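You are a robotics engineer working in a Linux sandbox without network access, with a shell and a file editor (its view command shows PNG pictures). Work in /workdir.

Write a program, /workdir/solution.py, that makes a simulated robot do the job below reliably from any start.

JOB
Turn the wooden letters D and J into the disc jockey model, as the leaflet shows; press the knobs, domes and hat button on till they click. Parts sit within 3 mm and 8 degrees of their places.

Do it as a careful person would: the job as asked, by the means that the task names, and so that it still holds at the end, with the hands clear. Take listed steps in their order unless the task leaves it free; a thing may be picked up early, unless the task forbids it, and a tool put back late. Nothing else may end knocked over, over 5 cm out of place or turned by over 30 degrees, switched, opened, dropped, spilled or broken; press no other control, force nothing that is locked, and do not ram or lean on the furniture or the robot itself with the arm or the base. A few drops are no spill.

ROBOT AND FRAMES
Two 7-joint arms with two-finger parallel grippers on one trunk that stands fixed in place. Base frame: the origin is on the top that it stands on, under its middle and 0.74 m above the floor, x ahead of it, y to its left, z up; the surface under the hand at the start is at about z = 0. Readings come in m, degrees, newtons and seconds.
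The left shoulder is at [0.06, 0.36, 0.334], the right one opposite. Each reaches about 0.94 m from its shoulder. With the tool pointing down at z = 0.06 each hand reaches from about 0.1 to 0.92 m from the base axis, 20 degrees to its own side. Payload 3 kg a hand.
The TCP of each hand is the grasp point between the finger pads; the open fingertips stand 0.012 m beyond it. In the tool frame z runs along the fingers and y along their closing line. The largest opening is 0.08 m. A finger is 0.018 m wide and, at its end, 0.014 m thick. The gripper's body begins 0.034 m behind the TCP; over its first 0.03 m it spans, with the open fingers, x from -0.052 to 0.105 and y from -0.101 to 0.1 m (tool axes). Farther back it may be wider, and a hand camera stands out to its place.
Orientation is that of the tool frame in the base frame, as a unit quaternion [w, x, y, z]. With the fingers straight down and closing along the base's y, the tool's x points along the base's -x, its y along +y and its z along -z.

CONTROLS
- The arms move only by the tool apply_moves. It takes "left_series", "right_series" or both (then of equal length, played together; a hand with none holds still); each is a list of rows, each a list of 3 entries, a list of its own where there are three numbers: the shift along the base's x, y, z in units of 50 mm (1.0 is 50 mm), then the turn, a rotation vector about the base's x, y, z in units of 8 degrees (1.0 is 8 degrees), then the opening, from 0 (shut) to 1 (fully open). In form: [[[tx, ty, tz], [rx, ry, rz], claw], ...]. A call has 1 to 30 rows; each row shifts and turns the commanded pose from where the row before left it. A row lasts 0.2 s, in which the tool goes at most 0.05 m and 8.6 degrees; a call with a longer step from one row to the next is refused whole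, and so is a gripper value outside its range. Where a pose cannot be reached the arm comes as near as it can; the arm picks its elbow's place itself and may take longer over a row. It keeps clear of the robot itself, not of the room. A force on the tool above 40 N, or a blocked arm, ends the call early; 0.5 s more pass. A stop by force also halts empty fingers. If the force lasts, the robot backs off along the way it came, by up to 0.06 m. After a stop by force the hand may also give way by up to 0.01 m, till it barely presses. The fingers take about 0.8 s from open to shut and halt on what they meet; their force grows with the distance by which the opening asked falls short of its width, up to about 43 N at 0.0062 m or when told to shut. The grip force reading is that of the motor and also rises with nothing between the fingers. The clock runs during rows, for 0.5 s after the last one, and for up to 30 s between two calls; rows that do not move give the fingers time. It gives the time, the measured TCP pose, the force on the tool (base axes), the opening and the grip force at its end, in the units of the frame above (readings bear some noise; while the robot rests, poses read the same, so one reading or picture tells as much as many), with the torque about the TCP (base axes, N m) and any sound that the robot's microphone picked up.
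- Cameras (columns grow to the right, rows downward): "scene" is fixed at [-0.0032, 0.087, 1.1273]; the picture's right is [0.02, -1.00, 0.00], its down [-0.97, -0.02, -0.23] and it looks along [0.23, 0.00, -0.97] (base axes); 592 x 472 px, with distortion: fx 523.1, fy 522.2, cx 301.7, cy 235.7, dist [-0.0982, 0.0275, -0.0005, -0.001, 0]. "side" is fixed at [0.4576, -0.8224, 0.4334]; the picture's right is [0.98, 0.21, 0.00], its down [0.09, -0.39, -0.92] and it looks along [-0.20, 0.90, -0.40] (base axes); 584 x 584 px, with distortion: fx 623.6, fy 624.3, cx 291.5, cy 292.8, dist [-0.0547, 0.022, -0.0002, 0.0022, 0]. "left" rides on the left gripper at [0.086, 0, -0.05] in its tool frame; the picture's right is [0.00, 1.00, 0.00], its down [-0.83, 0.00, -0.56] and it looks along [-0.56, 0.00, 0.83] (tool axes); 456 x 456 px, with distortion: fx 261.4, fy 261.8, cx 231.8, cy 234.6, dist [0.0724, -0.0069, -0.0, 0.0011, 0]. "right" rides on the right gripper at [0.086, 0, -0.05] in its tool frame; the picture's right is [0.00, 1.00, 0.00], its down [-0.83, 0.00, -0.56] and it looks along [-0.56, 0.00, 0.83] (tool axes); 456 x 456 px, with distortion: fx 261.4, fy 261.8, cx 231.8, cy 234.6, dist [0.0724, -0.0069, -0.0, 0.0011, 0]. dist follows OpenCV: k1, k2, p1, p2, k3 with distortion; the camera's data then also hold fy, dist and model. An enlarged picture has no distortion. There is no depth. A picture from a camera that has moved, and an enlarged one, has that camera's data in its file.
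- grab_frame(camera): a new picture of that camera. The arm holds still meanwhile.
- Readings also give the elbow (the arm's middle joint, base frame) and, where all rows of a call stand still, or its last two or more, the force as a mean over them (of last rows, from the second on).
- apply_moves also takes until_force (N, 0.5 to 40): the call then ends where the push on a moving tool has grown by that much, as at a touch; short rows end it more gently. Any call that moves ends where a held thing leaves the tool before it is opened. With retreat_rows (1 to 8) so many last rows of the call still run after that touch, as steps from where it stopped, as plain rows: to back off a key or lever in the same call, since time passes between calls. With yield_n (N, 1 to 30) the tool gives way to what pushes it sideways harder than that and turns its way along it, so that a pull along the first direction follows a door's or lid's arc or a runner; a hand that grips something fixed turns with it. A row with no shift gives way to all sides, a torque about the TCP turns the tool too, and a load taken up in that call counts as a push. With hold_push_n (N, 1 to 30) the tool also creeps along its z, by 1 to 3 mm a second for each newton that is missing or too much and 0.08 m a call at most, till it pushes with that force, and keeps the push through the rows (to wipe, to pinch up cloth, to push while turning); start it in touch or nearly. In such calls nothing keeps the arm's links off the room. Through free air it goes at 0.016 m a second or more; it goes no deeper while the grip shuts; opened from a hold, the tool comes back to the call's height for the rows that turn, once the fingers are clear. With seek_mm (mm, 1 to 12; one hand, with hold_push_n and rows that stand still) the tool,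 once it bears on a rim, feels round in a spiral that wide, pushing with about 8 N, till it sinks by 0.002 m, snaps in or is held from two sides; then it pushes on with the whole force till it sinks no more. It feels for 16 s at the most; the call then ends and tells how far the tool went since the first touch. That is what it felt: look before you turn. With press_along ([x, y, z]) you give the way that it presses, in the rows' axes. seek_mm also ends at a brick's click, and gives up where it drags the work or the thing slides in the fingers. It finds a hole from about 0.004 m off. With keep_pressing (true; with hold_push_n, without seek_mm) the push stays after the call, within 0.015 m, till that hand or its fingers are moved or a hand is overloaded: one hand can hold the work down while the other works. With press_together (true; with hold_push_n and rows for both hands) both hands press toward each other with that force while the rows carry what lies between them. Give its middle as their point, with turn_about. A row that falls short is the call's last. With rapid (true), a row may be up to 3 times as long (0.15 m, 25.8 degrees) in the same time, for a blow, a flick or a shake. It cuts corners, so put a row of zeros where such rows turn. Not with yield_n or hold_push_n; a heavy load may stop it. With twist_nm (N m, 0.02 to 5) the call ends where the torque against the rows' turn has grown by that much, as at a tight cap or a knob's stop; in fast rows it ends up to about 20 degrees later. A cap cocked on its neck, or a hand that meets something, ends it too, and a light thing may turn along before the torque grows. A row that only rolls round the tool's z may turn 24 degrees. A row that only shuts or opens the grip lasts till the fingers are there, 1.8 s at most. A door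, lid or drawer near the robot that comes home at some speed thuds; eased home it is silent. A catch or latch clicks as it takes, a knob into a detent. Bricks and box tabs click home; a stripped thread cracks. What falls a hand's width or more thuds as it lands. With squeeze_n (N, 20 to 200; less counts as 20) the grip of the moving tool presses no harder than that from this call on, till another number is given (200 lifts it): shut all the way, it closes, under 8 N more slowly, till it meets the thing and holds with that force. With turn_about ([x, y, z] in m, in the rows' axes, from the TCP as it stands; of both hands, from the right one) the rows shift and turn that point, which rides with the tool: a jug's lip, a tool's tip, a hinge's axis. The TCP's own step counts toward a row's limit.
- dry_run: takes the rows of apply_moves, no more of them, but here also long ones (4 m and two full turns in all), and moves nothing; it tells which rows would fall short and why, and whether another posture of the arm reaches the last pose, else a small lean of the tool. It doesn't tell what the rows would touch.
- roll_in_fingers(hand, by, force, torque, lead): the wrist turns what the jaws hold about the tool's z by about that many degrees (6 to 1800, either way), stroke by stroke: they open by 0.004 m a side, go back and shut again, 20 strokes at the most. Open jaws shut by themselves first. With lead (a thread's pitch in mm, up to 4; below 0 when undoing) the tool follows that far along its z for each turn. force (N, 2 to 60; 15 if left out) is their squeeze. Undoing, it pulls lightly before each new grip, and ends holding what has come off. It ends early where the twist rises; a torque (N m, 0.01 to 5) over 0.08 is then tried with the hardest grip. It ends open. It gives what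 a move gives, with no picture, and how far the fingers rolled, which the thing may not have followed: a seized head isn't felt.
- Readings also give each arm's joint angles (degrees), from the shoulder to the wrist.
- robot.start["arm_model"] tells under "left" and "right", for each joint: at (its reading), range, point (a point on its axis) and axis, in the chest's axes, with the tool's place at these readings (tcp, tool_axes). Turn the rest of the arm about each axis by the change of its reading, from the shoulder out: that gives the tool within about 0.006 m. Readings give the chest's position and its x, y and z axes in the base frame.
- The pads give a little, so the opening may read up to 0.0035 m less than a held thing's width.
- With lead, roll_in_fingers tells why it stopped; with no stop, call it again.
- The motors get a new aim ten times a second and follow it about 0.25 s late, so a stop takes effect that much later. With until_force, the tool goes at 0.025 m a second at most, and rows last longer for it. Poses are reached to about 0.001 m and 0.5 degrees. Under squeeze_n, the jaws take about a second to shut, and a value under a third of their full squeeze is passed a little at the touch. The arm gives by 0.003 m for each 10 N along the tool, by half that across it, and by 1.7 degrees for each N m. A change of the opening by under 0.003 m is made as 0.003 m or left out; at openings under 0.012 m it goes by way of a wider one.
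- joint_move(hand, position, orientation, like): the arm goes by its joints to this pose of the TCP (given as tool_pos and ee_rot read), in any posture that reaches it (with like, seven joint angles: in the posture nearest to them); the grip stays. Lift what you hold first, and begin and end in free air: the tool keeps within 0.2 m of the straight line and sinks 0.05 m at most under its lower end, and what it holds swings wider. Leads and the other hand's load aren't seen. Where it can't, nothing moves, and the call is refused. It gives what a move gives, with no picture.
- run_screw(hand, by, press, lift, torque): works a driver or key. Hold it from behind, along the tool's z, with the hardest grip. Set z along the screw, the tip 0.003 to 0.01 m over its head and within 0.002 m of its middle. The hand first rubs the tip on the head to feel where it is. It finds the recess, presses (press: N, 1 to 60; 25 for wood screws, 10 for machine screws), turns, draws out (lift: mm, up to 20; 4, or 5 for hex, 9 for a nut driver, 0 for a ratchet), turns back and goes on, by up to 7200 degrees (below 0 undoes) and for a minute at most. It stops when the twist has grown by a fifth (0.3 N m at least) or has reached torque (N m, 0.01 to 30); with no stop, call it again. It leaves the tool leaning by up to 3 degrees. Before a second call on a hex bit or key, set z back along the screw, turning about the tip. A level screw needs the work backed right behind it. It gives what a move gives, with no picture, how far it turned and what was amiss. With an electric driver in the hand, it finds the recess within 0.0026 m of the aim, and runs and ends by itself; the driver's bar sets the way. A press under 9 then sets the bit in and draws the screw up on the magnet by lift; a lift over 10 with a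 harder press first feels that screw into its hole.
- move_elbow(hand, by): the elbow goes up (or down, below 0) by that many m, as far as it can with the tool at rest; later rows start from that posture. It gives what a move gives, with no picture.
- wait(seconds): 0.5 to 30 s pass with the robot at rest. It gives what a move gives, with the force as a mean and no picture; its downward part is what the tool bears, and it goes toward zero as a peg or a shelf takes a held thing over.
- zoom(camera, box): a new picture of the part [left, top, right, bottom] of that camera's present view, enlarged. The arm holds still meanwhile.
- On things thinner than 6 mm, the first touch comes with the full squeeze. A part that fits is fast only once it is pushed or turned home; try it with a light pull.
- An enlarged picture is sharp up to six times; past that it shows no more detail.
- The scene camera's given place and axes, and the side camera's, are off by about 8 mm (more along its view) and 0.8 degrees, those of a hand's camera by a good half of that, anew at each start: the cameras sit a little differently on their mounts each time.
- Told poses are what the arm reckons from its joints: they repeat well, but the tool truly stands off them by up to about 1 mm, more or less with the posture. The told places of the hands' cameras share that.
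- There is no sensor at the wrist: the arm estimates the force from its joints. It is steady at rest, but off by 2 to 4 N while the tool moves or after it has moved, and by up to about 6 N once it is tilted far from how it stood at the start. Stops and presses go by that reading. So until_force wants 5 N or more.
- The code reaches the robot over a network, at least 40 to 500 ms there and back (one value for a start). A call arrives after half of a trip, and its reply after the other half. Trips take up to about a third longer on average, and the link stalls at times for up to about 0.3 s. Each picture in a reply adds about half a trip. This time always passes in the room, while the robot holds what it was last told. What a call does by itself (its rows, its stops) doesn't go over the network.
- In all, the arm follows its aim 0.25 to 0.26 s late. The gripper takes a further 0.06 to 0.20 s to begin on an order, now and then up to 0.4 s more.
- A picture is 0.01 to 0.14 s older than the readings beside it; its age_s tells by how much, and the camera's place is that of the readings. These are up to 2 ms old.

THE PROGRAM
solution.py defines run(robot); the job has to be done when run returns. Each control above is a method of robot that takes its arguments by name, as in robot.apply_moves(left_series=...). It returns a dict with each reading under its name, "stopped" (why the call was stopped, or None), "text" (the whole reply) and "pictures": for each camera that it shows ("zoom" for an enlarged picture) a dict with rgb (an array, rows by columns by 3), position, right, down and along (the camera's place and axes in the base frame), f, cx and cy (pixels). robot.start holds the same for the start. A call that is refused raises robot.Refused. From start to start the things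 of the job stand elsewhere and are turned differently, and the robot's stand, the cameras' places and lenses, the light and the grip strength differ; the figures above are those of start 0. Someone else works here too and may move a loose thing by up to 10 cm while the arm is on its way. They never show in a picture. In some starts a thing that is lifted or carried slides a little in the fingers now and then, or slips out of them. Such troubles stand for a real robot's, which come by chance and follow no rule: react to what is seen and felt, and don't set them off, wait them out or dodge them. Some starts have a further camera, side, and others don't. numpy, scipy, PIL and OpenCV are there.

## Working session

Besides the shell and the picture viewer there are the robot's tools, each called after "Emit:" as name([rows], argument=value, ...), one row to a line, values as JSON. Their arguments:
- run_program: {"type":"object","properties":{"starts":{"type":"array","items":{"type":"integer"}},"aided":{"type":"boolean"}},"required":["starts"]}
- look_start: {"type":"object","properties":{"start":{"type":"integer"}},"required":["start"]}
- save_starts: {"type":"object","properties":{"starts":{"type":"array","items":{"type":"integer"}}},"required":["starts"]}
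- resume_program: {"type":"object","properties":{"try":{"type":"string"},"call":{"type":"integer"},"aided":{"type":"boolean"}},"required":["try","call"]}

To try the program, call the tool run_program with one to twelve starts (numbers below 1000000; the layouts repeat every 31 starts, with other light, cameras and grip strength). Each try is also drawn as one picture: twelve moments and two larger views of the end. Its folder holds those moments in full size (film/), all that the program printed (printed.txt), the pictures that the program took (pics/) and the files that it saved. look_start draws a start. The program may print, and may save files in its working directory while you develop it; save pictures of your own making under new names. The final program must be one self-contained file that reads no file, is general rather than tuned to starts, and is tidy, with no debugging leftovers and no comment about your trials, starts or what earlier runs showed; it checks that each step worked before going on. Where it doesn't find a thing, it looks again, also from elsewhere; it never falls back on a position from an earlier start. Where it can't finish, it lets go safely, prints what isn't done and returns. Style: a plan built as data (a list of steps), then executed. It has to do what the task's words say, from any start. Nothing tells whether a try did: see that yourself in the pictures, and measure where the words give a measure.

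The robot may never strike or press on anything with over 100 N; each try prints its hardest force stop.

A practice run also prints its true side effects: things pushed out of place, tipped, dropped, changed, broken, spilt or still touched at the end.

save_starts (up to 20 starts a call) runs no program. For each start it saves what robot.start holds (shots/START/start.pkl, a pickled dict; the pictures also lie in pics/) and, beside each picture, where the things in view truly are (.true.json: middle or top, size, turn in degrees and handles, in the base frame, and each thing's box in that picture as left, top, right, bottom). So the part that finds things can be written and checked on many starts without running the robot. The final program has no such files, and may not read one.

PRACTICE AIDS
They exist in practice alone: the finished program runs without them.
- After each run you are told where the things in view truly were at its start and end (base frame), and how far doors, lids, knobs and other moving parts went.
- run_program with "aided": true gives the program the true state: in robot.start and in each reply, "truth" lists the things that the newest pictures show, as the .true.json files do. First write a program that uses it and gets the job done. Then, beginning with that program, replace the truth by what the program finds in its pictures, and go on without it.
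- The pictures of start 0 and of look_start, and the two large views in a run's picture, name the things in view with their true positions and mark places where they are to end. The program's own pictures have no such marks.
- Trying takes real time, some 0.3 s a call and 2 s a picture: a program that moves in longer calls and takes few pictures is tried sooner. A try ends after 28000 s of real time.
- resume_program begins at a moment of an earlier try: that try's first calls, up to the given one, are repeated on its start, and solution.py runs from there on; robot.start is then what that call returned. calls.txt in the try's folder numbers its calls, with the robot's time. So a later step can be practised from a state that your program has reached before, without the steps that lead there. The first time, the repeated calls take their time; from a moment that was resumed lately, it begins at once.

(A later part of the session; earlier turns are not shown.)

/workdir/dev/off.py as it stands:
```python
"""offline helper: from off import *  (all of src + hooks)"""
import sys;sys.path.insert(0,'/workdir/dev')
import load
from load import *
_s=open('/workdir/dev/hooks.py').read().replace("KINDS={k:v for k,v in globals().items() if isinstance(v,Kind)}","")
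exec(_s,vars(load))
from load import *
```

```bash
cd /workdir; cat src/78_moves.py src/90_run.py
```

```text
# ----------------------------------------------------------------------------
# Planning the moves of a part
# ----------------------------------------------------------------------------

EASY = 1.3        # a move that costs less is taken without looking for a better one
STOP_COST = 2.0   # of putting a part down and taking it again
HASTY = 0.6       # a search with so much haste takes about the first way that it finds
TIP_COST = 0.7    # of letting it drop the last bit into its rest
YAWS = frame(turn(2, np.arange(12) * 30 * DEG))
HOVER = 0.007


@dataclass
class Target:
    """Poses at one place, any of which will do for a part, each with the cost of what remains from there."""
    poses: np.ndarray
    costs: np.ndarray
    final: bool = False


@dataclass
class Move:
    cost: float = np.inf
    hand: Hand = None
    part: Body = None
    lanes: list = None  # where it is taken and where it is left
    target: Target = None


def cheapest(moves):
    return min(moves, key=lambda move: move.cost, default=Move())


def takings_of(cell, part, least_gap=LEAST_GAP, shift=0 * X):
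    """The sites of those hands that can take a part as it lies, or after a shift; the better placed first."""
    poses = shifted(cell.settled(part), shift) @ part.kind.symmetries
    sites = (Site(hand, part, poses, grasps_of(part.kind), False, least_gap) for hand in cell.hands_for(part.centre))
    return [site for site in sites if best_lanes([site], haste=HASTY)[1]]


def leaving(taking, target):
    """The site at which a part, taken at another, is left at a target."""
    return Site(taking.hand, taking.part, target.poses, taking.grasps, True, LEAST_GAP, taking.barred + target.costs)


def plan_move(takings, target, limit=np.inf):
    """The best way to bring a part to a target in one grasp, if it costs less than a limit."""
    best = Move()
    for taking in takings:
        if best.cost > target.costs.min() + EASY:
            cost, lanes = best_lanes([taking, leaving(taking, target)], min(best.cost, limit))
            best = cheapest([best, Move(cost, taking.hand, taking.part, lanes, target)])
    return best


def resting_poses(spot, rest):
    return shifted(YAWS @ rest, spot + 0.3 * MM * UP)


def stopover(cell, part, spot, rest, target):
    """A rest on a spot as a target, in those turns from which one more grasp leads to the next target; or None."""
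    costs = np.full(len(YAWS), np.inf)
    for hand in cell.hands_for(spot):
        taking = Site(hand, part, resting_poses(spot, rest), grasps_of(part.kind), False)
        sites = [taking, leaving(taking, target)]
        while (found := best_lanes(sites, costs.min() + 1.5, 300, HASTY))[1]:
            index = taking.parts.index(found[1][0].part)
            costs[index], taking.costs[:, index] = min(costs[index], found[0]), np.inf
    usable, releases = np.isfinite(costs), [rest, *part.kind.tipped(rest)]
    if usable.any():
        return Target(np.concatenate([resting_poses(spot, release)[usable] for release in releases]),
                      np.concatenate([costs[usable] + STOP_COST + TIP_COST * (release is not rest) for release in releases]))


def plan_way(cell, takings, goal):
    """The first move of the cheapest way to a goal, with up to two stops on the table."""
    part, best, targets = takings[0].part, plan_move(takings, goal), [goal]
    rests = [rest for rest in part.kind.rests if rest[2, 2] > -0.5]
    for count in (1, 2):
        stops = []
        for target, spot, rest in itertools.product(targets, cell.free_spots(part), rests):
            if best.cost > count * (STOP_COST + 2 * EASY):
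                if stop := stopover(cell, part, spot, rest, target):
                    stops.append(stop)
                    best = cheapest([best, plan_move(takings, stop, best.cost)])
        targets = sorted(stops, key=lambda stop: stop.costs.min())[:1]
    return best


def final_target(cell, step):
    poses = step.body(cell.model[0]).pose @ step.kind.symmetries
    return Target(poses, np.zeros(len(poses)), final=True)


def choose_move(cell, step, parts, least_gap):
    """The move that brings a step on, with any of some parts."""
    goal, options = final_target(cell, step), [takings for part in parts if (takings := takings_of(cell, part, least_gap))]
    move = cheapest(plan_move(takings, goal, STOP_COST + EASY) for takings in options)
    return move if move.lanes else cheapest(plan_way(cell, takings, goal) for takings in options)


def lane_to(hand, target):
    """The lane along which a hand can leave its load at a target, or None."""
    grasp = Grasps.single(inverse(hand.load.pose), hand.load_width)
    for least_gap in (LEAST_GAP, -1 * MM):
        lanes = best_lanes([Site(hand, hand.load, target.poses, grasp, True, least_gap, target.costs)])[1]
        if lanes:
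            return lanes[0]


def lane_aside(hand):
    """A lane that leaves the load on a free spot: on a face if that can be, else as it hangs from the fingers."""
    hanging = hand.load.moved(frame(TOOL_DOWN))
    lowest = min(hanging.cloud[:, 2].min(), -FINGER_BOXES[0, 1, 2] - 2 * MM)
    rests = [] if hand.load_in_doubt else [rest for rest in hand.load.kind.rests if rest[2, 2] > -0.5]
    for rest in rests + [shifted(hanging.pose, -lowest * UP)]:
        for spot in hand.cell.free_spots(hand.load, 4):
            if lane := lane_to(hand, Target(resting_poses(spot, rest), np.zeros(len(YAWS)))):
                return lane
    raise NoWay('there is no room to put the part down')


def touches(part, points):
    """Ways to hold the shut fingertips just over any of some points on a part, as grasps without a width."""
    tips, found = FINGER_BOXES[0, 1] * np.array([(1, 1, 1), (1, -1, 1), (-1, 1, 1), (-1, -1, 1)]), []
    for group, angles in enumerate(itertools.product(range(0, 360, 15), range(-45, 46, 15), (-12, 0, 12))):
        yaw, lean, roll = np.array(angles) * DEG
        rot = turn(2, yaw) @ TOOL_DOWN @ turn(1, lean) @ turn(0, roll)
        tip = tips[tips @ rot[2] < (tips @ rot[2]).min() + 0.1 * MM].mean(0)
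        for point in points:
            pose = frame(rot, point - rot @ tip)
            if min(hand_distances(part.cloud, pose, 0)) > -3 * MM:
                cost = 1.5 * abs(lean) + 5 * abs(roll) + 25 * norm((point - carry(part.pose, part.kind.middle))[:2])
                found.append((inverse(part.pose) @ shifted(pose, HOVER * UP), 0.0, cost, group))
    return Grasps(*map(np.array, zip(*found)))


def plan_press(cell, part):
    """A way to press on the top of a round part."""
    grasps, best = touches(part, [carry(part.pose, part.shape.high[2] * Z)]), Move()
    for hand in cell.hands_for(part.centre):
        cost, lanes = best_lanes([Site(hand, part, part.pose[None], grasps, False)], best.cost - 0.3)
        best = cheapest([best, Move(cost, hand, part, lanes)])
    if not best.lanes:
        raise NoWay('there is no way to press on the part')
    return best


def free_slides(cell, part):
    """Shifts by which a part can slide over the table without running into anything; to the roomiest place first."""
    points, slides = part.cloud[spread_out(part.cloud, 80)], []
    others = cell.near(part.centre, without=[part])
    cloth = cKDTree(np.vstack([cell.cloth, UP]))
    tall = np.vstack([cell.cloth] + [body.cloud for body in others])
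    tall = cKDTree(np.vstack([tall[tall[:, 2] > 0.03], UP])[:, :2])
    for direction in turn(2, np.arange(24) * 15 * DEG) @ X:
        shifts = np.outer(np.arange(0, 0.121, 0.005), direction)
        swept = points + shifts[:, None]
        gaps = np.array([cloth.query(swept)[0].min(1)]
                        + [body.shape.depth(carry(inverse(body.pose), swept)).min(1) for body in others])
        free = np.all(gaps > np.minimum(gaps[:, :1], 2 * MM) - 1 * MM, 0) & cell.on_table(part.centre + shifts)
        slides += list(shifts[np.logical_and.accumulate(free)][4::4])
    merits = [min(tall.query((part.centre + slide)[:2])[0], 0.12) - 0.3 * norm(slide) for slide in slides]
    merits += cell.rng.normal(0, 0.05 * cell.whim, len(slides))
    return [slides[i] for i in np.argsort(-np.array(merits))]


def plan_drag(cell, part):
    """A way to press on a part and draw it to where it can be taken, or else to where there is more room."""
    places = np.array([place for _, _, places in part.kind.pinches for place in places]) * MM
    places = carry(part.pose @ part.kind.symmetries[::part.kind.turns // 6 + 1], places).reshape(-1, 3)
    points = [place + (0.2 - trace_body(part, place + 0.2 * UP, -UP[None])[0][0]) * UP
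              for place in places[spread_out(places, 7)]]
    grasps, fallback = touches(part, [point for point in points if point[2] > 0]), Move()
    starts = [Site(hand, part, part.pose[None], grasps, False) for hand in cell.hands_for(part.centre)]
    for slide in free_slides(cell, part)[:24]:
        for start in starts:
            sites = [start] + [Site(start.hand, part, shifted(part.pose, share * slide)[None], grasps, False,
                                    given_costs=start.barred) for share in (0.33, 0.67, 1)]
            cost, lanes = best_lanes(sites, effort=400, haste=0.2)
            if lanes:
                move = Move(cost, start.hand, part, [lanes[0], lanes[-1]])
                if takings_of(cell, part, shift=slide):
                    return move
                fallback = fallback if fallback.lanes else move
                break
    return fallback


# ----------------------------------------------------------------------------
# Carrying out the plan
# ----------------------------------------------------------------------------

ATTEMPTS = (10, 18)  # for each step, in the first pass over the plan and by the end of the second


def prepare(cell):
    """Finds the table, how the hands' cameras sit, the stage and the parts."""
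    if not cell.hands[-1].calibrated:
        cell.first_look()
        for hand in cell.hands:
            hand.calibrate()
    views = cell.survey()
    cell.find_furniture(views)
    if not cell.model:
        raise NoWay('the stage was not found')
    cell.identify(views, cell.table_middle, TABLE[1] / 2)
    if cell.missing():
        cell.review_table()


def clear_up(cell):
    """Brings the hands into free air, and looks again wherever something has gone wrong."""
    for hand in cell.hands:
        hand.back_out()
    if not cell.model:
        prepare(cell)
    while cell.doubts:
        cell.review(cell.doubts.pop())


def deliver(cell, hand, step):
    """Fits a hand's load in its place if that can be done as it is held; else puts it down."""
    lane = None
    if step and hand.load.kind is step.kind and hand.misfits < 2 and not hand.load_in_doubt:
        lane = lane_to(hand, final_target(cell, step))
    if lane:
        fit_on(cell, hand, step, lane)
    else:
        set_down(cell, hand, lane_aside(hand))


def fetch(cell, step, parts):
    """Takes one of some parts on its way; if none can be taken, draws one into the open or else takes it by a hair."""
    move = choose_move(cell, step, parts, LEAST_GAP)
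    if not move.lanes and cell.attempts[step] % 4 < 3:
        move = cheapest(plan_drag(cell, part) for part in parts)
        if move.lanes:
            return drag(cell, move)
    move = move if move.lanes else choose_move(cell, step, parts, -1.5 * MM)
    if not move.lanes:
        cell.attempts[step] += 4  #D
        raise Setback('there is no way to take the part')
    take(cell, move)
    lane = not move.target.final and not move.hand.load_in_doubt and lane_to(move.hand, move.target)
    if lane:
        set_down(cell, move.hand, lane)
    else:
        deliver(cell, move.hand, step)


def advance(cell, step):
    """Does the next thing that a step calls for."""
    holding, parts = [hand for hand in cell.hands if hand.load], [part for part in cell.loose if part.kind is step.kind]
    if holding:
        deliver(cell, holding[0], step)
    elif cell.placed(step):
        press_home(cell, step)
    elif parts:
        fetch(cell, step, parts)
    else:
        cell.review_table()


def attempt(cell, name, action, *arguments):
    """Tries an action; notes what went wrong, if anything, so that the next attempt goes another way."""
    try:
        clear_up(cell)
        action(cell, *arguments)
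        return True
    except Exception as trouble:
        say('TROUBLE', name, repr(trouble), '' if isinstance(trouble, Setback) else traceback.format_exc())  #D
        print(f'{name}: {trouble}')
        cell.note_setback(look_again=not isinstance(trouble, NoWay))
        return False


def work_on(cell, step):
    """Advances a step, unless a new look has shown that it is done or that an earlier one isn't."""
    if step is cell.next_step():
        advance(cell, step)


def assemble(cell):
    """Works through the plan, always on the first step that is open; looks the model over at the end."""
    for cell.patience in ATTEMPTS:
        for _ in range(3):
            while step := cell.next_step():
                say('==', step.name, cell.attempts[step])  #D
                attempt(cell, step.name, work_on, step)
                cell.attempts[step] += 1
                if cell.done(step):
                    cell.forget_setbacks()
                    checkpoint(cell, 's%d' % PLAN.index(step))  #D
            if attempt(cell, 'inspection', Cell.inspect) and not cell.next_step():
                break
        if all(map(cell.done, PLAN)):
            return


def finish(cell):
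    """Puts down what is still held, and takes the hands out of the way."""
    for hand in cell.hands:
        if hand.load:
            deliver(cell, hand, None)
    for hand in cell.hands:
        hand.park()


def run(robot):
    cell = resumed(robot) or Cell(robot)  #D
    cell = Cell(robot)  #F
    if any(attempt(cell, 'finding the things', clear_up) for _ in range(4)):
        checkpoint(cell, 'stock')  #D
        assemble(cell)
        any(attempt(cell, 'finishing', finish) for _ in range(4))
    undone = [step.name for step in PLAN if not cell.done(step)]
    print('Not done: ' + ', '.join(undone) if undone else 'The disc jockey model is complete.')
    say('END', undone, 'rss', __import__('resource').getrusage(0).ru_maxrss // 1024)  #D
```

```bash
cd /workdir; cat src/80_work.py; cat dev/build.sh dev/hooks.py dev/res.sh
```

```text
# ----------------------------------------------------------------------------
# Taking a part, and leaving it
# ----------------------------------------------------------------------------

TOUCH_FORCE, DRAG_FORCE, GENTLE_FORCE, FIRM_FORCE, CLICK_FORCE = 5, 7, 9, 18, 31
STIFFNESS = 3200  # of the arm, in N/m
HOME = 0.0025     # a push that ends within this of its goal has got there


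class Watch:
    """Follows a group of bodies through the pictures of one approach."""

    def __init__(self, cell, name, bodies, prior, pivot):
        self.cell, self.name, self.bodies, self.prior, self.pivot = cell, name, bodies, prior, pivot
        self.views, self.motion = [], np.eye(4)

    def add(self, view):
        self.views.append(view)
        bodies = [body.moved(self.motion) for body in self.bodies]
        fit = fit_edges([(view, bodies) for view in self.views], self.cell.near(self.pivot, without=self.bodies), self.prior,
                        WIDE_REACHES if len(self.views) < 3 else WIDE_REACHES[1:], 300, pivot=carry(self.motion, self.pivot))
        self.motion = fit.motion @ self.motion
        say('   watch', diff(frame(pos=self.pivot), self.motion @ frame(pos=self.pivot)), 'share %.2f last %.2f of %.0f' % (fit.share, fit.last_share, fit.support[-1, 1]), 'sd', (np.sqrt(np.diag(fit.covariance))[:3] / MM).round(2))  #D
        keep(view, [body.moved(self.motion) for body in self.bodies], self.cell.near(self.pivot, without=self.bodies))  #D
        if fit.refutes(self.cell.least_share):
            raise Setback(f'the {self.name} is not where it was')


def without_spin(part, motion):
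    """The part after a motion, but not spun about its axis if it is round."""
    moved = part.moved(motion)
    if part.kind.turns == ROUND:
        moved.pose[:3, :3] = rot_onto(part.pose[:3, 2], moved.pose[:3, 2]) @ part.pose[:3, :3]
    return moved


def see_load(hand, around=np.zeros((0, 3))):
    """Takes a picture of the load and of some points, and finds how it sits in the fingers: as gripped, or slid."""
    view = hand.zoom_on(np.vstack([hand.load.moved(hand.pose).cloud, around]), 0.02 if len(around) else 0.012)
    view.riders.pop()
    gripped, pivot = hand.gripped.moved(view.tool), view.tool[:3, 3]

    def fitted(part, shift, angle, reaches):
        fit = fit_edges([(view, [part])], (), spread(shift, angle, view.tool), reaches, 300, 0.05, pivot=pivot)
        return fit, without_spin(part, fit.motion)

    def slid(part):
        return fitted(part, (5, 0.4, 5), (5, 15, 5), (9, 6) + WIDE_REACHES)

    firm, loose = fitted(gripped, (0.6, 0.3, 0.6), (1, 2.5, 1), (2.5,) + FINE_REACHES), slid(gripped)
    fit, part = loose if loose[0].share > firm[0].share + 0.1 else firm
    if fit.refutes(0.75):
        motions = hand.cell.rng.normal(0, [5 * MM, 0, 5 * MM, 10 * DEG, 40 * DEG, 10 * DEG], (24, 6))
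        starts = view.tool @ nudged(np.eye(4), motions, np.zeros(3)) @ hand.gripped.pose
        best = max((slid(Body(part.kind, pose)) for pose in starts), key=lambda option: option[0].evidence)
        fit, part = best if best[0].evidence > max(1.25 * fit.evidence, 15) else (fit, part)
    view.riders.append(part)
    hand.load = part.moved(inverse(view.tool))
    say('   load', diff(hand.gripped.pose, hand.load.pose), 'firm %.2f slid %.2f got %.2f of %.0f' % (firm[0].share, loose[0].share, fit.share, fit.support[0, 1]))  #D
    keep(view, [part], [])  #D
    if not alike(part.kind, hand.load.pose, hand.gripped.pose, 2 * MM, 4 * DEG):
        hand.gripped = hand.load
    hand.load_in_doubt = fit.refutes(hand.cell.least_share)
    return view


def take(cell, move):
    """Picks up a part and lifts it into free air. If that fails, the part is left to be found anew."""
    hand, lane = move.hand, move.lanes[0]
    say('take', desc(move.part), hand.side, 'cost %.2f' % move.cost, 'w %.0f' % (lane.width / MM), 'lean %.0f/%.0f' % tuple(np.arccos(np.clip(-l.pose[2, 2], -1, 1)) / DEG for l in move.lanes))  #D
    hand.grip(lane.width + SLACK)
    hand.enter(lane)
    cell.loose.remove(move.part)
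    part = lane.part
    watch = Watch(cell, 'part', [part], spread((4, 4, 1.5), (2, 2, 6)), part.centre)
    for distance in (STANDOFF, 0, None):
        watch.add(hand.zoom_on(part.cloud, 0.012))
        part = flattened(without_spin(lane.part, watch.motion))
        if distance is not None:
            if not lane.allows(part.pose @ lane.grasp):
                cell.loose.append(part)
                raise NoWay('the part lies otherwise than planned for')
            hand.creep(backed(part.pose @ lane.grasp, distance))
    hand.grip(0)
    miss = inverse(hand.pose) @ part.pose @ lane.grasp
    say('   miss', diff(np.eye(4), miss), 'width %.1f force %.0f' % (hand.opening / MM, hand.reading('grip_force')), hand.reading('contact_force'))  #D
    if not -PAD_GIVE < hand.opening - lane.width < 2 * MM:
        hand.grip(lane.width + SLACK)
        raise Setback('the fingers did not close on the part')
    kept = frame(turn(1, vector_of(miss[:3, :3])[1]), miss[:3, 3] * [1, 0, 1])
    hand.load = hand.gripped = Body(part.kind, kept @ inverse(lane.grasp))
    hand.load_width, hand.misfits = lane.width, 0
    hand.trail = [shifted(hand.pose, lane.ways[1][-1][:3, 3] - lane.pose[:3, 3])]
    hand.glide(shifted(hand.pose, 6 * MM * UP), 0.02)
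    hand.back_out()
    see_load(hand)


def let_go(hand, lane):
    """Opens the fingers and draws them back; gives the part as it was left."""
    part, hand.load = hand.load.moved(hand.pose), None
    hand.grip(lane.width + SLACK)
    offset = hand.pose[:3, 3] - lane.pose[:3, 3]
    hand.trail = [frame(hand.pose[:3, :3], lane.ways[1][-1][:3, 3] + offset)]
    hand.glide(backed(hand.pose), 0.03)
    return part


def push(hand, goal, force):
    """Pushes down to a pose until a force has built up, and eases off; gives how far short of the pose it ended."""
    aim = shifted(goal, -(force / STIFFNESS + MM) * UP)
    stopped = hand.glide(aim, 0.012, until_force=force)
    reached = hand.pose
    say('   push %d' % force, bool(stopped), diff(goal, reached), hand.reading('contact_force'), sounds(hand.cell))  #D
    if not stopped:
        hand.play(hand.rows(reached[:3, 3] - aim[:3, 3], np.zeros(3), 2))
    return reached[2, 3] - goal[2, 3]


def footing(cell, step):
    """The stage and the parts on which a step's part stands, directly or not."""
    names = set(step.after)
    for earlier in PLAN[::-1]:
        if earlier.name in names:
            names.update(earlier.after)
    return [body for body in cell.model if body.step is None or body.step.name in names]


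def line_up(cell, hand, step, lane):
    """Brings the load to just over its peg, picture by picture; gives the tool's pose with the part home."""
    hand.enter(lane)
    seat, depth = lane.part.pose, step.depth * MM
    watch = Watch(cell, 'model', footing(cell, step), spread((3, 3, 1.5), (0.3, 0.3, 1.5)), seat[:3, 3])
    for height in (18 * MM, 5 * MM, 1 * MM):
        watch.add(see_load(hand, carry(seat, np.outer([0, depth], Z))))
        seat = level(watch.motion, watch.pivot) @ lane.part.pose
        goal = seat @ inverse(hand.load.pose)
        if hand.load_in_doubt:
            raise NoWay('it is not clear how the part sits in the fingers')
        if not lane.allows(goal):
            break
        if hand.pose[2, 3] > goal[2, 3] + depth + height:
            hand.creep(shifted(goal, (depth + height) * UP))
    cell.move_model(watch.motion, watch.pivot)
    if not lane.allows(goal):
        raise NoWay('the part or the model has shifted')
    return goal


def fit_on(cell, hand, step, lane):
    """Pushes the load home on its peg, no harder than it takes, lets go and looks at it."""
    goal, snaps = line_up(cell, hand, step, lane), cell.snaps
    hand.trail.append(hand.pose)
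    hand.misfits += 1
    short = push(hand, goal, GENTLE_FORCE)
    if short > HOME or (step.clicks and cell.snaps == snaps):
        short = push(hand, shifted(hand.pose, (goal[2, 3] - hand.pose[2, 3]) * UP), FIRM_FORCE)
    on_peg = step.depth * MM - HOME if step.clicks else HOME
    if short > on_peg:
        hand.play(hand.rows(np.zeros(3), np.zeros(3), 3), hold_push_n=12, press_along=[0, 0, -1], seek_mm=3)
        short = hand.pose[2, 3] - goal[2, 3]
        say('   seek', diff(goal, hand.pose), sounds(cell))  #D
    if short > on_peg:
        raise Setback('the part does not go home')
    let_go(hand, lane)
    cell.model.append(step.body(cell.model[0]))
    cell.clicked[step] = cell.snaps > snaps
    view = hand.zoom_on(cell.model[-1].cloud, 0.02)
    hand.back_out()
    if not cell.verify(cell.model[-1], [view]):
        raise Setback('the part does not sit as it should')


def press_home(cell, step):
    """Presses on a part with the shut fingertips until it clicks."""
    part, snaps = cell.placed(step), cell.snaps
    move = plan_press(cell, part)
    hand, lane = move.hand, move.lanes[0]
    hand.grip(0)
    hand.enter(lane)
    watch = Watch(cell, 'model', footing(cell, step), spread((3, 3, 1.5), (0.3, 0.3, 1.5)), part.centre)
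    watch.add(hand.zoom_on(part.cloud, 0.04))
    above = level(watch.motion, watch.pivot) @ lane.pose
    hand.creep(backed(above))
    hand.creep(above)
    hand.trail.append(hand.pose)
    for force in (CLICK_FORCE, CLICK_FORCE + 6):
        if cell.snaps == snaps:
            short = push(hand, shifted(above, -HOVER * UP), force)
    cell.clicked[step] = cell.snaps > snaps or abs(short) < HOME
    hand.back_out()
    if not cell.clicked[step]:
        raise Setback('the part does not click')


def drag(cell, move):
    """Presses lightly on a part with the shut fingertips and draws it over the table; it is then to be found anew."""
    hand, part, (start, end) = move.hand, move.part, move.lanes
    slide = end.pose[:3, 3] - start.pose[:3, 3]
    say('drag', desc(part), hand.side, 'cost %.2f' % move.cost, (slide / MM).round(), 'lean %.0f' % (np.arccos(-start.pose[2, 2]) / DEG), (start.grasp[:3, 3] / MM).round())  #D
    hand.grip(0)
    hand.enter(replace(start, ways=[start.ways[0], [end.pose, *end.ways[1]]]))
    cell.loose.remove(part)
    watch = Watch(cell, 'part', [part], spread((4, 4, 1.5), (2, 2, 6)), part.centre)
    watch.add(hand.zoom_on(part.cloud, 0.012))
    above = shifted(start.pose, carry(watch.motion, start.pose[:3, 3]) - start.pose[:3, 3])
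    if not start.allows(above):
        cell.loose.append(part.moved(watch.motion))
        raise NoWay('the part lies otherwise than planned for')
    hand.creep(backed(above))
    hand.creep(above)
    hand.trail.append(hand.pose)
    push(hand, shifted(above, -HOVER * UP), TOUCH_FORCE)
    hand.glide(shifted(hand.pose, slide), 0.025, hold_push_n=DRAG_FORCE, press_along=[0, 0, -1])
    say('   dragged', diff(above, hand.pose), hand.reading('contact_force'), sounds(cell))  #D
    hand.trail = [frame(above[:3, :3], [*hand.pose[:2, 3], max(lane.ways[1][-1][2, 3] for lane in move.lanes)])]
    cell.doubts.append((part.centre + slide) * [1, 1, 0])
    hand.back_out()


def set_down(cell, hand, lane):
    """Lowers the load onto a free spot until it touches and lets go; it is then to be found anew."""
    hand.enter(lane)
    see_load(hand)
    goal = lane.part.pose @ inverse(hand.load.pose)
    goal = goal if lane.allows(goal) and not hand.load_in_doubt else lane.pose
    hand.trail.append(hand.pose)
    if not hand.glide(shifted(goal, 0.012 * UP), 0.025, until_force=GUARD_FORCE):
        push(hand, goal, TOUCH_FORCE)
    cell.doubts.append(let_go(hand, lane).centre * [1, 1, 0])
    hand.back_out()
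#!/bin/bash
# build.sh dev [files] -> development solution.py (with hooks, #F lines dropped); build.sh -> final program (#D lines dropped)
cd /workdir
if [ $# = 0 ]; then cat src/[1-9]*.py | grep -v '#D$' | sed 's/  #F$//' > solution.py
else shift; : > tmp/resume.txt; cat src/[1-9]*.py dev/hooks.py "$@" | grep -v '#F$' > solution.py; fi
python -c "compile(open('/workdir/solution.py').read(),'s','exec')" && wc -l solution.py


# ---- development hooks
import pickle,time,os,types,traceback
np.set_printoptions(suppress=True,linewidth=200,precision=3)
KINDS={k:v for k,v in globals().items() if isinstance(v,Kind)}
KNAME={v:k for k,v in KINDS.items()}
def pack(o):
    if isinstance(o,View): return dict(_='view',raw=o.raw,focal=o.focal,middle=o.middle,told=o.told,riders=pack(o.riders),balls=o.balls,cam=id(o.camera),corr=o.camera.correction,cov=o.camera.covariance,gain=o.camera.gain)
    if isinstance(o,Body): return dict(_='body',kind=KNAME[o.kind],pose=o.pose,step=o.step and o.step.name)
    if isinstance(o,Kind): return dict(_='kind',kind=KNAME[o])
    if isinstance(o,(list,tuple)): return [pack(x) for x in o]
    if isinstance(o,dict): return {k:pack(x) for k,x in o.items()}
    return o
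def unbody(o):
    if isinstance(o,list): return [unbody(x) for x in o]
    return o and Body(KINDS[o['kind']],o['pose'],next((s for s in PLAN if s.name==o.get('step')),None))
def dump(name,**kw): pickle.dump(pack(kw),open(name+'.pkl','wb'))
T0=time.time();CALLS=[0];CELL=[]
LOG=[None]
def say(*a):
    if LOG[0] is None: LOG[0]=open('log.txt','a') if '/runs/' in os.getcwd() else __import__('sys').stdout
    print('[%4.0f|%4.0f|%4.0f|%d]'%(CELL[0].reply['time'],time.time()-T0,time.process_time(),CALLS[0]),*a,flush=True,file=LOG[0])
def desc(b):
    R=b.pose[:3,:3];return '%s(%.0f,%.0f,%.1f)y%.0f%s'%(KNAME[b.kind][:7],*(b.centre/MM),np.arctan2(R[1,0],R[0,0])/DEG,'' if R[2,2]>.999 else '^%.0f'%(np.arccos(R[2,2])/DEG))
def diff(a,b,axes=np.eye(3)):
    return '%s mm %s deg'%(((b[:3,3]-a[:3,3])@axes/MM).round(2),(vector_of(b[:3,:3]@a[:3,:3].T)@axes/DEG).round(1))
_init=Cell.__init__
def init(self,robot): _init(self,robot);CELL[:]=[self]
Cell.__init__=init
_call=Cell.call
def call(self,name,**kw):
    try: r=_call(self,name,**kw)
    except self.robot.Refused as e: say('   refused',name,str(e)[:90]);raise
    CALLS[0]+=1;return r
Cell.call=call
def checkpoint(c,name):
    if not os.path.exists('start.pkl'): pickle.dump(c.start0 if hasattr(c,'start0') else c.robot.start,open('start.pkl','wb'))
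    dump('cp_'+name,calls=CALLS[0],clicked=[s.name for s,v in c.clicked.items() if v],reply={k:v for k,v in c.reply.items() if k!='pictures'},corner=c.corner,doubt=c.doubt,cloth=c.cloth,furniture=c.furniture,model=c.model,loose=c.loose,
         hands=[dict(cam=vars(h.camera),offsets=np.array(h.offsets),asked=h.asked_opening,parked=h.parked,drift=h.drift,load=h.load,width=h.load_width) for h in c.hands])
def restore(robot,path):
    d=pickle.load(open(path,'rb'));st=pickle.load(open(os.path.dirname(path)+'/start.pkl','rb'))
    c=Cell(types.SimpleNamespace(start=st));c.start0=st;CALLS[0]=d['calls']
    if robot: c.robot=robot
    c.reply=d['reply'];c.corner,c.doubt,c.cloth=d['corner'],d['doubt'],d['cloth'];c.furniture,c.model,c.loose=(unbody(d[k]) for k in ('furniture','model','loose'))
    c.clicked={s:s.name in d.get('clicked',[s.name]) for s in PLAN}
    for h,s in zip(c.hands,d['hands']):
        h.calibrated=True
        vars(h.camera).update(s['cam']);h.offsets=list(s['offsets']);h.asked_opening,h.parked,h.drift,h.load,h.load_width=s['asked'],s['parked'],s['drift'],unbody(s['load']),s['width']
    return c
KIT=[s.kind for s in PLAN]
KEPT=[0]
def keep(view,bodies,others):
    if '/runs/' not in os.getcwd(): return
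    im=np.clip(view.rgb,0,255).astype('u1').copy()
    for b in bodies:
        e=visible_edges(view,b,[o for o in list(bodies)+list(others) if o is not b],300)
        for p in view.project(carry(b.pose,e.points(b.shape)))[0]: cv2.circle(im,tuple(np.round(p*8).astype(int)),7,(255,0,0) if b.kind is HEADPHONES else (0,255,255),-1,cv2.LINE_AA,3)
    os.makedirs('ov',exist_ok=True);KEPT[0]+=1
    cv2.imwrite('ov/%04d_%d.jpg'%(CALLS[0],KEPT[0]),im[...,::-1],[1,85])
    pickle.dump(pack(dict(view=view,bodies=list(bodies),others=list(others))),open('ov/%04d_%d.pkl'%(CALLS[0],KEPT[0]),'wb'))
def sounds(c): return [l for l in c.reply['text'].split('\n') if not l.startswith(('left','right','chest','time','stopped'))]
def resumed(robot):
    r=open('/workdir/tmp/resume.txt').read().split()
    return r and restore(robot,'/workdir/runs/%s/cp_%s.pkl'%tuple(r[:2]))
#!/bin/bash
# res.sh run_dir checkpoint [files]: prepares a resume and prints the call number
cd /workdir; a=$1; b=$2; shift; shift; dev/build.sh dev "$@"; echo $a $b > tmp/resume.txt; python -c "import pickle;print('call',pickle.load(open('runs/$a/cp_$b.pkl','rb'))['calls'])"
```

```bash
cd /workdir; cat tmp/p1.py; echo ----; cat tmp/p6.py; echo ----; cat tmp/t3.py; echo; ls runs/*/cp_stock.pkl | sed 's/runs.//; s/.cp_stock.pkl//' | tr '\n' ' '; cat dev/load.py | head -40; cat dev/lg.sh
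```

```text
import sys;sys.path.insert(0,'/workdir/dev')
from off import *
def lean(p): return np.arccos(np.clip(-p[2,2],-1,1))/DEG
def stock(s):
    cps=sorted([f for f in glob.glob('/workdir/runs/*/cp_stock.pkl') if int(f.split('start')[1].split('/')[0])%31==s]) if s<31 else sorted(glob.glob(f'/workdir/runs/*_start{s}/cp_stock.pkl'))
    for f in cps[::-1]:
        c=restore(None,f)
        if c.model: return c
    d=undump(sorted(glob.glob(f'/workdir/runs/*_start{s}/stock.pkl'))[-1]);c=Cell(types.SimpleNamespace(start=start(s)));c.corner=d['corner']
    c.loose,c.model,c.furniture,c.cloth=d['loose'],d['model'],d['furniture'],d['cloth'];c.doubt=.012
    return c
def show(m): return 'none' if not m.lanes else '%s %.1f w%.0f %.0f/%.0f'%(m.hand.side[0],m.cost,m.lanes[0].width/MM,*(lean(l.pose) for l in m.lanes))
def toppled(b):
    ups=b.kind.rests[:,2,:3]@b.pose[:3,:3].T;up=ups[ups[:,2].argmax()];c=carry(b.pose,b.kind.middle);fl=CELL[0].floor_under(c[None])[0]
    return Body(b.kind,shifted(b.kind.standing(rot_onto(up,UP)@b.pose[:3,:3]),[c[0],c[1],fl]))
def upto(c,name):
    for st in PLAN:
        if st.name==name: return st
        P=[b for b in c.loose if b.kind is st.kind]
        if P: c.loose.remove(P[0])
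        c.model.append(st.body(c.model[0]))
def sim_step(c,st):
    t0=time.time();txt='';bad=False
    for k in range(6):
        P=[b for b in c.loose if b.kind is st.kind]
        if not P: return 'MISSING',True
        m=choose_move(c,st,P,LEAST_GAP)
        if not m.lanes:
            bad=True;m=cheapest(plan_drag(c,p) for p in P) if k%4<3 else m
            if m.lanes:
                txt+=' | DRAG %s %s'%(desc(m.part),show(m));c.loose.remove(m.part);c.loose.append(m.lanes[1].part);continue
            m=choose_move(c,st,P,-1.5*MM);txt+=' TIGHT'
        if not m.lanes: txt+=' NONE '+desc(P[0]);c.loose.remove(P[0]);break
        txt+=' | '+desc(m.part)+' '+show(m);c.loose.remove(m.part);bad|=m.cost>3.5 or not m.target.final
        if m.target.final: break
        c.loose.append(toppled(m.lanes[1].part))
    return txt.replace(KNAME[st.kind][:7],'')+' %.0fs'%(time.time()-t0),bad
if __name__=='__main__':
  for a in sys.argv[1:]:
    s=int(a);c=stock(s);T0=time.time();out=[]
    for st in PLAN:
        txt,bad=sim_step(c,st)
        if bad: out.append('  %s%s'%(st.name,txt))
        c.model.append(st.body(c.model[0]))
    print('layout',s,'%.0fs'%(time.time()-T0));print('\n'.join(out),flush=True)
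----
"""p6.py L:step ... why no grasp"""
import sys;sys.path.insert(0,'/workdir/tmp')
from p1 import *
for a in sys.argv[1:]:
    s,name=a.split(':');c=stock(int(s));st=upto(c,name);G=grasps_of(st.kind)
    for part in [b for b in c.loose if b.kind is st.kind]:
      print(a,desc(part))
      for h in c.hands:
       for lg in (LEAST_GAP,-1.5*MM):
        A=Site(h,part,c.settled(part)@part.kind.symmetries,G,False,lg);E=np.argwhere(np.isfinite(A.costs));R=Counter();done=set()
        E=E[np.argsort((A.costs+G.costs[:,None])[tuple(E.T)])][:500]
        for e in map(tuple,E):
            r=0
            if np.isfinite(A.check_hand(e)):
                r=1
                if (G.groups[e[0]],e[1]) in done: continue
                done.add((G.groups[e[0]],e[1]))
                if np.isfinite(A.check_arm(e)): r=2
            R[(int(G.groups[e[0]]//48),r)]+=1
        print('  ',h.side,lg,len(E),dict(sorted(R.items())))
----
import sys;sys.path.insert(0,'dev');sys.path.insert(0,'tmp')
from top import *
import p1
ims=[]
for a in sys.argv[1:]:
    s,k=a.split(':');c=p1.stock(int(s));d=undump(sorted(glob.glob(f'runs/*_start{s}/stock.pkl'))[-1]);b=[b for b in c.loose if p1.KNAME[b.kind]==k][0]
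    ims+=[ortho_view(d['views'],b.centre,size=400)]
mont(ims,'tmp/a.png',3)

012_start0 012_start1 012_start10 012_start11 012_start2 012_start5 012_start6 012_start9 027_start10 028_start15 028_start16 028_start17 028_start18 028_start19 028_start20 028_start22 028_start23 029_start1 029_start12 029_start24 029_start25 029_start26 029_start28 029_start29 029_start30 029_start5 030_start31 030_start32 030_start37 030_start38 030_start39 030_start42 030_start47 030_start57 import glob,os,pickle,sys
_d=os.path.dirname(os.path.abspath(__file__))
for _f in sorted(glob.glob(_d+'/../src/[1-9]*.py')): exec(compile(open(_f).read(),_f,'exec'))
from mont import *
def start(s): return pickle.load(open(f'{_d}/../shots/{s}/start.pkl','rb'))
def proj(pic,P):
    C=np.array([pic['right'],pic['down'],pic['along']]); X=(np.asarray(P,float)-pic['position'])@C.T
    u=X[...,:2]/X[...,2:]
    if 'dist' in pic:
        k=pic['dist'];r=(u**2).sum(-1,keepdims=True);u=u*(1+k[0]*r+k[1]*r*r)
    return u*[pic['f'],pic.get('fy',pic['f'])]+[pic['cx'],pic['cy']],X[...,2]
def ray(pic,uv):
    u0=(np.asarray(uv,float)-[pic['cx'],pic['cy']])/[pic['f'],pic.get('fy',pic['f'])];u=u0
    if 'dist' in pic:
        k=pic['dist']
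        for i in range(10): r=(u**2).sum(-1,keepdims=True);u=u0/(1+k[0]*r+k[1]*r*r)
    return u[...,:1]*pic['right']+u[...,1:]*pic['down']+pic['along']
def tri(obs):
    A=np.zeros((3,3));b=np.zeros(3)
    for pic,uv in obs:
        d=unit(ray(pic,uv));M=np.eye(3)-np.outer(d,d);A+=M;b+=M@pic['position']
    P=np.linalg.solve(A,b);return P.round(4),[float(norm(proj(pic,P)[0]-uv).round(1)) for pic,uv in obs]
def onz(pic,uv,z=0):
    d=ray(pic,uv);return (pic['position']+d*((z-pic['position'][2])/d[...,2:])).round(4)
def ortho(pic,z=0,res=.002,x=(.85,-.2),y=(1.0,-.9)):
    X,Y=np.meshgrid(np.arange(x[0],x[1],-res),np.arange(y[0],y[1],-res),indexing='ij')
    u,d=proj(pic,np.stack([X,Y,X*0+z],-1));u[d<0]=-9
    return cv2.remap(pic['rgb'],u[...,0].astype('f4'),u[...,1].astype('f4'),cv2.INTER_LINEAR)
def undist(p):
    K=np.array([[p['f'],0,p['cx']],[0,p.get('fy',p['f']),p['cy']],[0,0,1]]);q=dict(p);q['rgb']=cv2.undistort(p['rgb'],K,np.array(p['dist']));q.pop('dist');return q
np.set_printoptions(suppress=True,linewidth=200,precision=3)
def truth(s):
    import json
    T={}
    for cam in ('scene','side','left','right'):
        try:
            for t in json.load(open(f'{_d}/../shots/{s}/pics/000_{cam}.true.json'))['things']:
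                if not any(np.allclose(u['centre'],t['centre']) for u in T.get(t['name'],[])): T.setdefault(t['name'],[]).append(t)
        except FileNotFoundError: pass
    return T
#!/bin/bash
# lg.sh RUN_DIR pattern before after : filtered log
grep -v "watch\|   load\|examine\|   verify" /workdir/runs/$1/log.txt | grep -m${5:-1} -B$3 -A$4 -- "$2" | cut -c1-${W:-210}
```

```bash
cd /workdir; grep -E "^\[.*\] (==|TROUBLE|take|drag|review|END)" runs/030_start47/log.txt | cut -c1-150 | head -120
```

```text
[ 210| 310|  64|110] == left desk leg 0
[ 210| 314|  68|110] take LEG(372,390,36.3)y-175 left cost 0.71 w 24 lean 15/15
[ 239| 342|  68|126] TROUBLE left desk leg Setback('a part has slipped out of the left hand') 
[ 239| 342|  68|126] == left desk leg 1
[ 241| 344|  68|127] review [0.307 0.037 0.   ]
[ 254| 357|  70|133] == right desk leg 0
[ 254| 359|  72|133] take LEG(439,257,36.5)y-128 left cost 0.92 w 24 lean 0/0
[ 290| 401|  73|158] == desk top 0
[ 290| 411|  80|158] take DESK(305,402,13.8)y90 right cost 2.97 w 54 lean 30/30
[ 327| 443|  81|174] TROUBLE desk top Setback('a part has slipped out of the right hand') 
[ 327| 443|  81|174] == desk top 1
[ 328| 443|  81|175] review [0.306 0.403 0.   ]
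[ 349| 467|  88|184] take DESK(305,402,14.2)y-89 right cost 3.18 w 54 lean 30/30
[ 400| 523|  90|214] == left record 0
[ 400| 548| 100|214] take RECORD(233,312,10.3)y-119 right cost 2.15 w 42 lean 15/15
[ 450| 608| 102|243] == right record 0
[ 450| 611| 105|243] take RECORD(188,551,3.8)y7 left cost 2.46 w 42 lean 30/30
[ 491| 658| 106|271] == mixer 0
[ 491| 737| 173|271] take MIXER(422,162,10.6)y106 left cost 6.65 w 28 lean 0/15
[ 553| 805| 175|291] == mixer 1
[ 553| 805| 175|291] review [0.34  0.421 0.   ]
[ 567| 823| 179|297] take MIXER(340,421,16.3)y150 left cost 2.12 w 48 lean 15/15
[ 601| 880| 180|322] == rear knob 0
[ 601| 882| 181|322] take KNOB(557,367,7.9)y58 left cost 0.59 w 14 lean 0/0
[ 643| 969| 183|352] == front knob 0
[ 643| 970| 184|352] take KNOB(452,509,7.4)y178 left cost 0.76 w 14 lean 0/0
[ 684|1055| 185|380] == trousers 0
[ 684|1062| 189|380] take TROUSER(326,-125,33.9)y-180 right cost 1.12 w 38 lean 0/0
[ 729|1131| 190|409] == shirt 0
[ 729|1136| 195|409] take SHIRT(234,-235,29.7)y157 left cost 0.92 w 72 lean 15/15
[ 777|1207| 197|437] == reaching arm 0
[ 777|1239| 227|437] take REACHIN(272,-309,12.4)y-127 left cost 5.44 w 16 lean 0/0
[ 851|1334| 230|461] == reaching arm 1
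[ 851|1334| 230|461] review [ 0.406 -0.02   0.   ]
[ 865|1355| 234|467] take REACHIN(407,-20,6.2)y90 right cost 1.85 w 10 lean 0/0
[ 908|1428| 235|495] == raised arm 0
[ 908|1442| 242|495] drag RAISED_(381,-351,8.3)y161^90 right cost 1.47 [120.   0.   0.] lean 0 [ -3. -28.   7.]
[ 934|1555| 242|504] == raised arm 1
[ 934|1555| 242|504] review [ 0.501 -0.351  0.   ]
[ 957|1628| 284|514] take RAISED_(367,-345,8.1)y156^90 left cost 7.77 w 10 lean 15/2
[1036|1884| 286|541] == raised arm 2
[1036|1884| 286|541] review [0.384 0.446 0.   ]
[1050|1904| 289|547] take RAISED_(382,445,13.9)y-45^91 left cost 2.89 w 10 lean 45/45
[1090|1982| 290|575] == J head 0
[1090|1987| 295|575] take HEAD(476,-23,28.5)y-91 right cost 2.31 w 46 lean 30/30
[1121|2019| 295|590] TROUBLE J head Setback('a part has slipped out of the right hand') 
[1121|2019| 295|590] == J head 1
[1123|2023| 295|591] review [ 0.471 -0.023  0.   ]
[1188|2157| 316|617] review table ['HEAD', 'HEADPHONES']
[1366|2558| 382|701] == left record 1
[1366|2558| 382|701] review table ['RECORD', 'HEAD']
[1431|2689| 384|749] TROUBLE left record Setback('the right arm was stopped on its way: stopped (right hand): the held thing left the tool; the comman
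[1431|2689| 384|749] == left record 2
[1431|2689| 384|749] review [0.29  0.135 0.   ]
[1507|2789| 397|784] == J head 2
[1507|2790| 398|784] take HEAD(309,110,96.4)y-93^91 right cost 1.98 w 46 lean 52/45
[1553|2879| 401|814] == D hat 0
[1553|2882| 405|814] take HAT(359,-240,30.0)y-126 left cost 1.07 w 20 lean 0/0
[1597|2972| 407|844] == headphones 0
[1597|3050| 483|844] take HEADPHO(482,-198,16.1)y-154^92 right cost 6.82 w 6 lean 5/5
[1665|3142| 484|867] == headphones 1
[1665|3142| 484|867] review [ 0.345 -0.2    0.   ]
[1674|3156| 486|873] take HEADPHO(345,-200,16.9)y-90^95 left cost 2.58 w 68 lean 20/75
[1723|3247| 490|903] == hat button 0
[1723|3249| 492|903] drag BUTTON(93,-40,6.4)y60 left cost 3.85 [ 87. -50.   0.] lean 30 [ 1.  2. 35.]
[1747|3276| 492|914] == hat button 1
[1747|3276| 492|914] review [ 0.179 -0.09   0.   ]
[1781|3318| 496|932] take BUTTON(105,-46,7.6)y62^89 left cost 2.98 w 15 lean 45/45
[1831|3425| 498|963] == hat button 2
[1853|3475| 500|978] == left speaker 0
[1853|3478| 503|978] take SPEAKER(456,326,41.0)y-153 left cost 1.42 w 40 lean 30/30
[1904|3571| 506|1010] == right speaker 0
[1904|3691| 625|1010] take SPEAKER(530,524,35.0)y14 left cost 6.90 w 40 lean 0/0
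[1970|3780| 626|1033] == right speaker 1
[1970|3780| 626|1033] review [ 0.42 -0.02  0.  ]
[1984|3912| 742|1040] take SPEAKER(420,-20,34.6)y-60 left cost 6.91 w 40 lean 0/0
[2045|3989| 743|1061] == right speaker 2
[2045|3989| 743|1061] review [ 0.42 -0.02  0.  ]
[2058|4131| 867|1068] take SPEAKER(420,-20,34.7)y-60 left cost 6.91 w 40 lean 0/0
[2117|4185| 868|1089] == right speaker 3
[2117|4185| 868|1089] review [ 0.42 -0.02  0.  ]
[2131|4309| 975|1096] take SPEAKER(420,-20,34.7)y-60 left cost 6.91 w 40 lean 0/0
[2188|4377| 976|1116] == right speaker 4
[2188|4377| 976|1116] review [ 0.42 -0.02  0.  ]
[2202|4488|1071|1123] take SPEAKER(421,-20,34.7)y-60 left cost 6.91 w 40 lean 0/0
[2261|4559|1072|1144] == right speaker 5
[2261|4559|1072|1144] review [ 0.42 -0.02  0.  ]
[2275|4674|1173|1151] take SPEAKER(420,-20,34.7)y-60 left cost 6.91 w 40 lean 0/0
[2333|4744|1173|1172] == right speaker 6
[2333|4744|1173|1172] review [ 0.42 -0.02  0.  ]
[2347|4857|1272|1179] take SPEAKER(420,-20,34.8)y-60 left cost 6.91 w 40 lean 0/0
[2406|4933|1272|1200] == right speaker 7
[2406|4933|1272|1200] review [ 0.42 -0.02  0.  ]
[2419|5057|1377|1207] take SPEAKER(421,-20,34.7)y-60 left cost 6.91 w 40 lean 0/0
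[2478|5132|1378|1228] == right speaker 8
[2478|5132|1378|1228] review [ 0.42 -0.02  0.  ]
[2491|5246|1476|1235] take SPEAKER(420,-20,34.8)y-60 left cost 6.91 w 40 lean 0/0
[2536|5293|1476|1247] TROUBLE right speaker Setback('a part has slipped out of the left hand') 
[2536|5293|1476|1247] == right speaker 9
[2537|5294|1476|1248] review [ 0.419 -0.021  0.   ]
[2550|5448|1614|1255] take SPEAKER(477,-29,19.9)y-140^90 left cost 12.18 w 44 lean 15/15
[2606|5510|1616|1270] TROUBLE right speaker NoWay('the left arm finds no way there') 
[2606|5510|1616|1270] == left dome 0
[2631|5558|1617|1281] == left dome 1
[2631|5558|1617|1281] review [0.336 0.418 0.   ]
[2647|5578|1621|1290] take DOME(584,424,12.6)y-150 left cost 0.62 w 24 lean 0/0
[2688|5668|1623|1318] == left dome 2
[2736|5738|1628|1344] == right speaker 10
[2736|5894|1783|1344] take SPEAKER(336,418,25.7)y120^90 left cost 11.57 w 44 lean 15/15
[2802|5974|1783|1365] == right speaker 11
[2802|5974|1783|1365] review [ 0.338 -0.197  0.   ]
[2825|6083|1866|1375] take SPEAKER(339,-196,26.0)y30^90 right cost 8.35 w 44 lean 45/30
[2891|6150|1867|1397] == right speaker 12
[2891|6150|1867|1397] review [0.38  0.421 0.   ]
[2911|6250|1951|1406] take SPEAKER(380,411,41.2)y-1 left cost 5.99 w 40 lean 45/45
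[3008|6358|1959|1444] == right dome 0
[3008|6360|1961|1444] take DOME(389,291,18.7)y91 right cost 0.97 w 24 lean 0/0
[3055|6434|1963|1477] == right dome 1
[3094|6477|1967|1499] END [] rss 246
```

```bash
cd /workdir; awk '/== right speaker 2/,/== right speaker 3/' runs/030_start47/log.txt | cut -c1-200; cat dev/off.py | head -30; ls runs/030_start47/
```

```text
[2045|3989| 743|1061] == right speaker 2
[2045|3989| 743|1061] review [ 0.42 -0.02  0.  ]
[2058|4007| 745|1068]    examine SPEAKER(420,-20,34.7)y-60 views 3 share 0.98 colour 0.93 rival 0.74
[2058|4131| 867|1068] take SPEAKER(420,-20,34.7)y-60 left cost 6.91 w 40 lean 0/0
[2093|4156| 867|1073]    watch [-0.18 -0.26  0.27] mm [ 0.  -0.1 -0.1] deg share 1.00 last 1.00 of 247 sd [0.31 0.31 0.32]
[2095|4158| 867|1075]    watch [-0.21 -0.16  0.4 ] mm [ 0.  -0.1 -0. ] deg share 1.00 last 1.00 of 247 sd [0.22 0.22 0.23]
[2098|4160| 867|1077]    watch [-0.19 -0.2   0.31] mm [ 0.1 -0.  -0.1] deg share 1.00 last 0.99 of 254 sd [0.18 0.18 0.18]
[2100|4163| 868|1078]    miss [-0.15 -0.15  0.65] mm [0.1 0.1 0.3] deg width 40.1 force 25 [-2.3 -0.8 -0.5]
[2104|4168| 868|1081]    load [-0.14  0.01  0.14] mm [-0.   0.  -0.1] deg firm 0.97 slid 0.97 got 0.97 of 253
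[2105|4171| 868|1084]    load [-0.16  0.02  0.15] mm [-0.  -0.  -0.1] deg firm 0.96 slid 0.96 got 0.96 of 253
[2113|4182| 868|1086]    push 5 True [-0.09 -0.03  0.28] mm [-0.1 -0.   0.1] deg [-3.1 -1.7  0.6] ['stops so far: 2, the hardest at 54 N']
[2117|4185| 868|1089] == right speaker 3
"""offline helper: from off import *  (all of src + hooks)"""
import sys;sys.path.insert(0,'/workdir/dev')
import load
from load import *
_s=open('/workdir/dev/hooks.py').read().replace("KINDS={k:v for k,v in globals().items() if isinstance(v,Kind)}","")
exec(_s,vars(load))
from load import *
calls.txt
cp_s0.pkl
cp_s1.pkl
cp_s10.pkl
cp_s11.pkl
cp_s12.pkl
cp_s13.pkl
cp_s14.pkl
cp_s15.pkl
cp_s16.pkl
cp_s17.pkl
cp_s18.pkl
cp_s19.pkl
cp_s2.pkl
cp_s3.pkl
cp_s4.pkl
cp_s5.pkl
cp_s6.pkl
cp_s7.pkl
cp_s8.pkl
cp_s9.pkl
cp_stock.pkl
film
film.png
log.txt
ov
pics
printed.txt
solution.py
start.pkl
```

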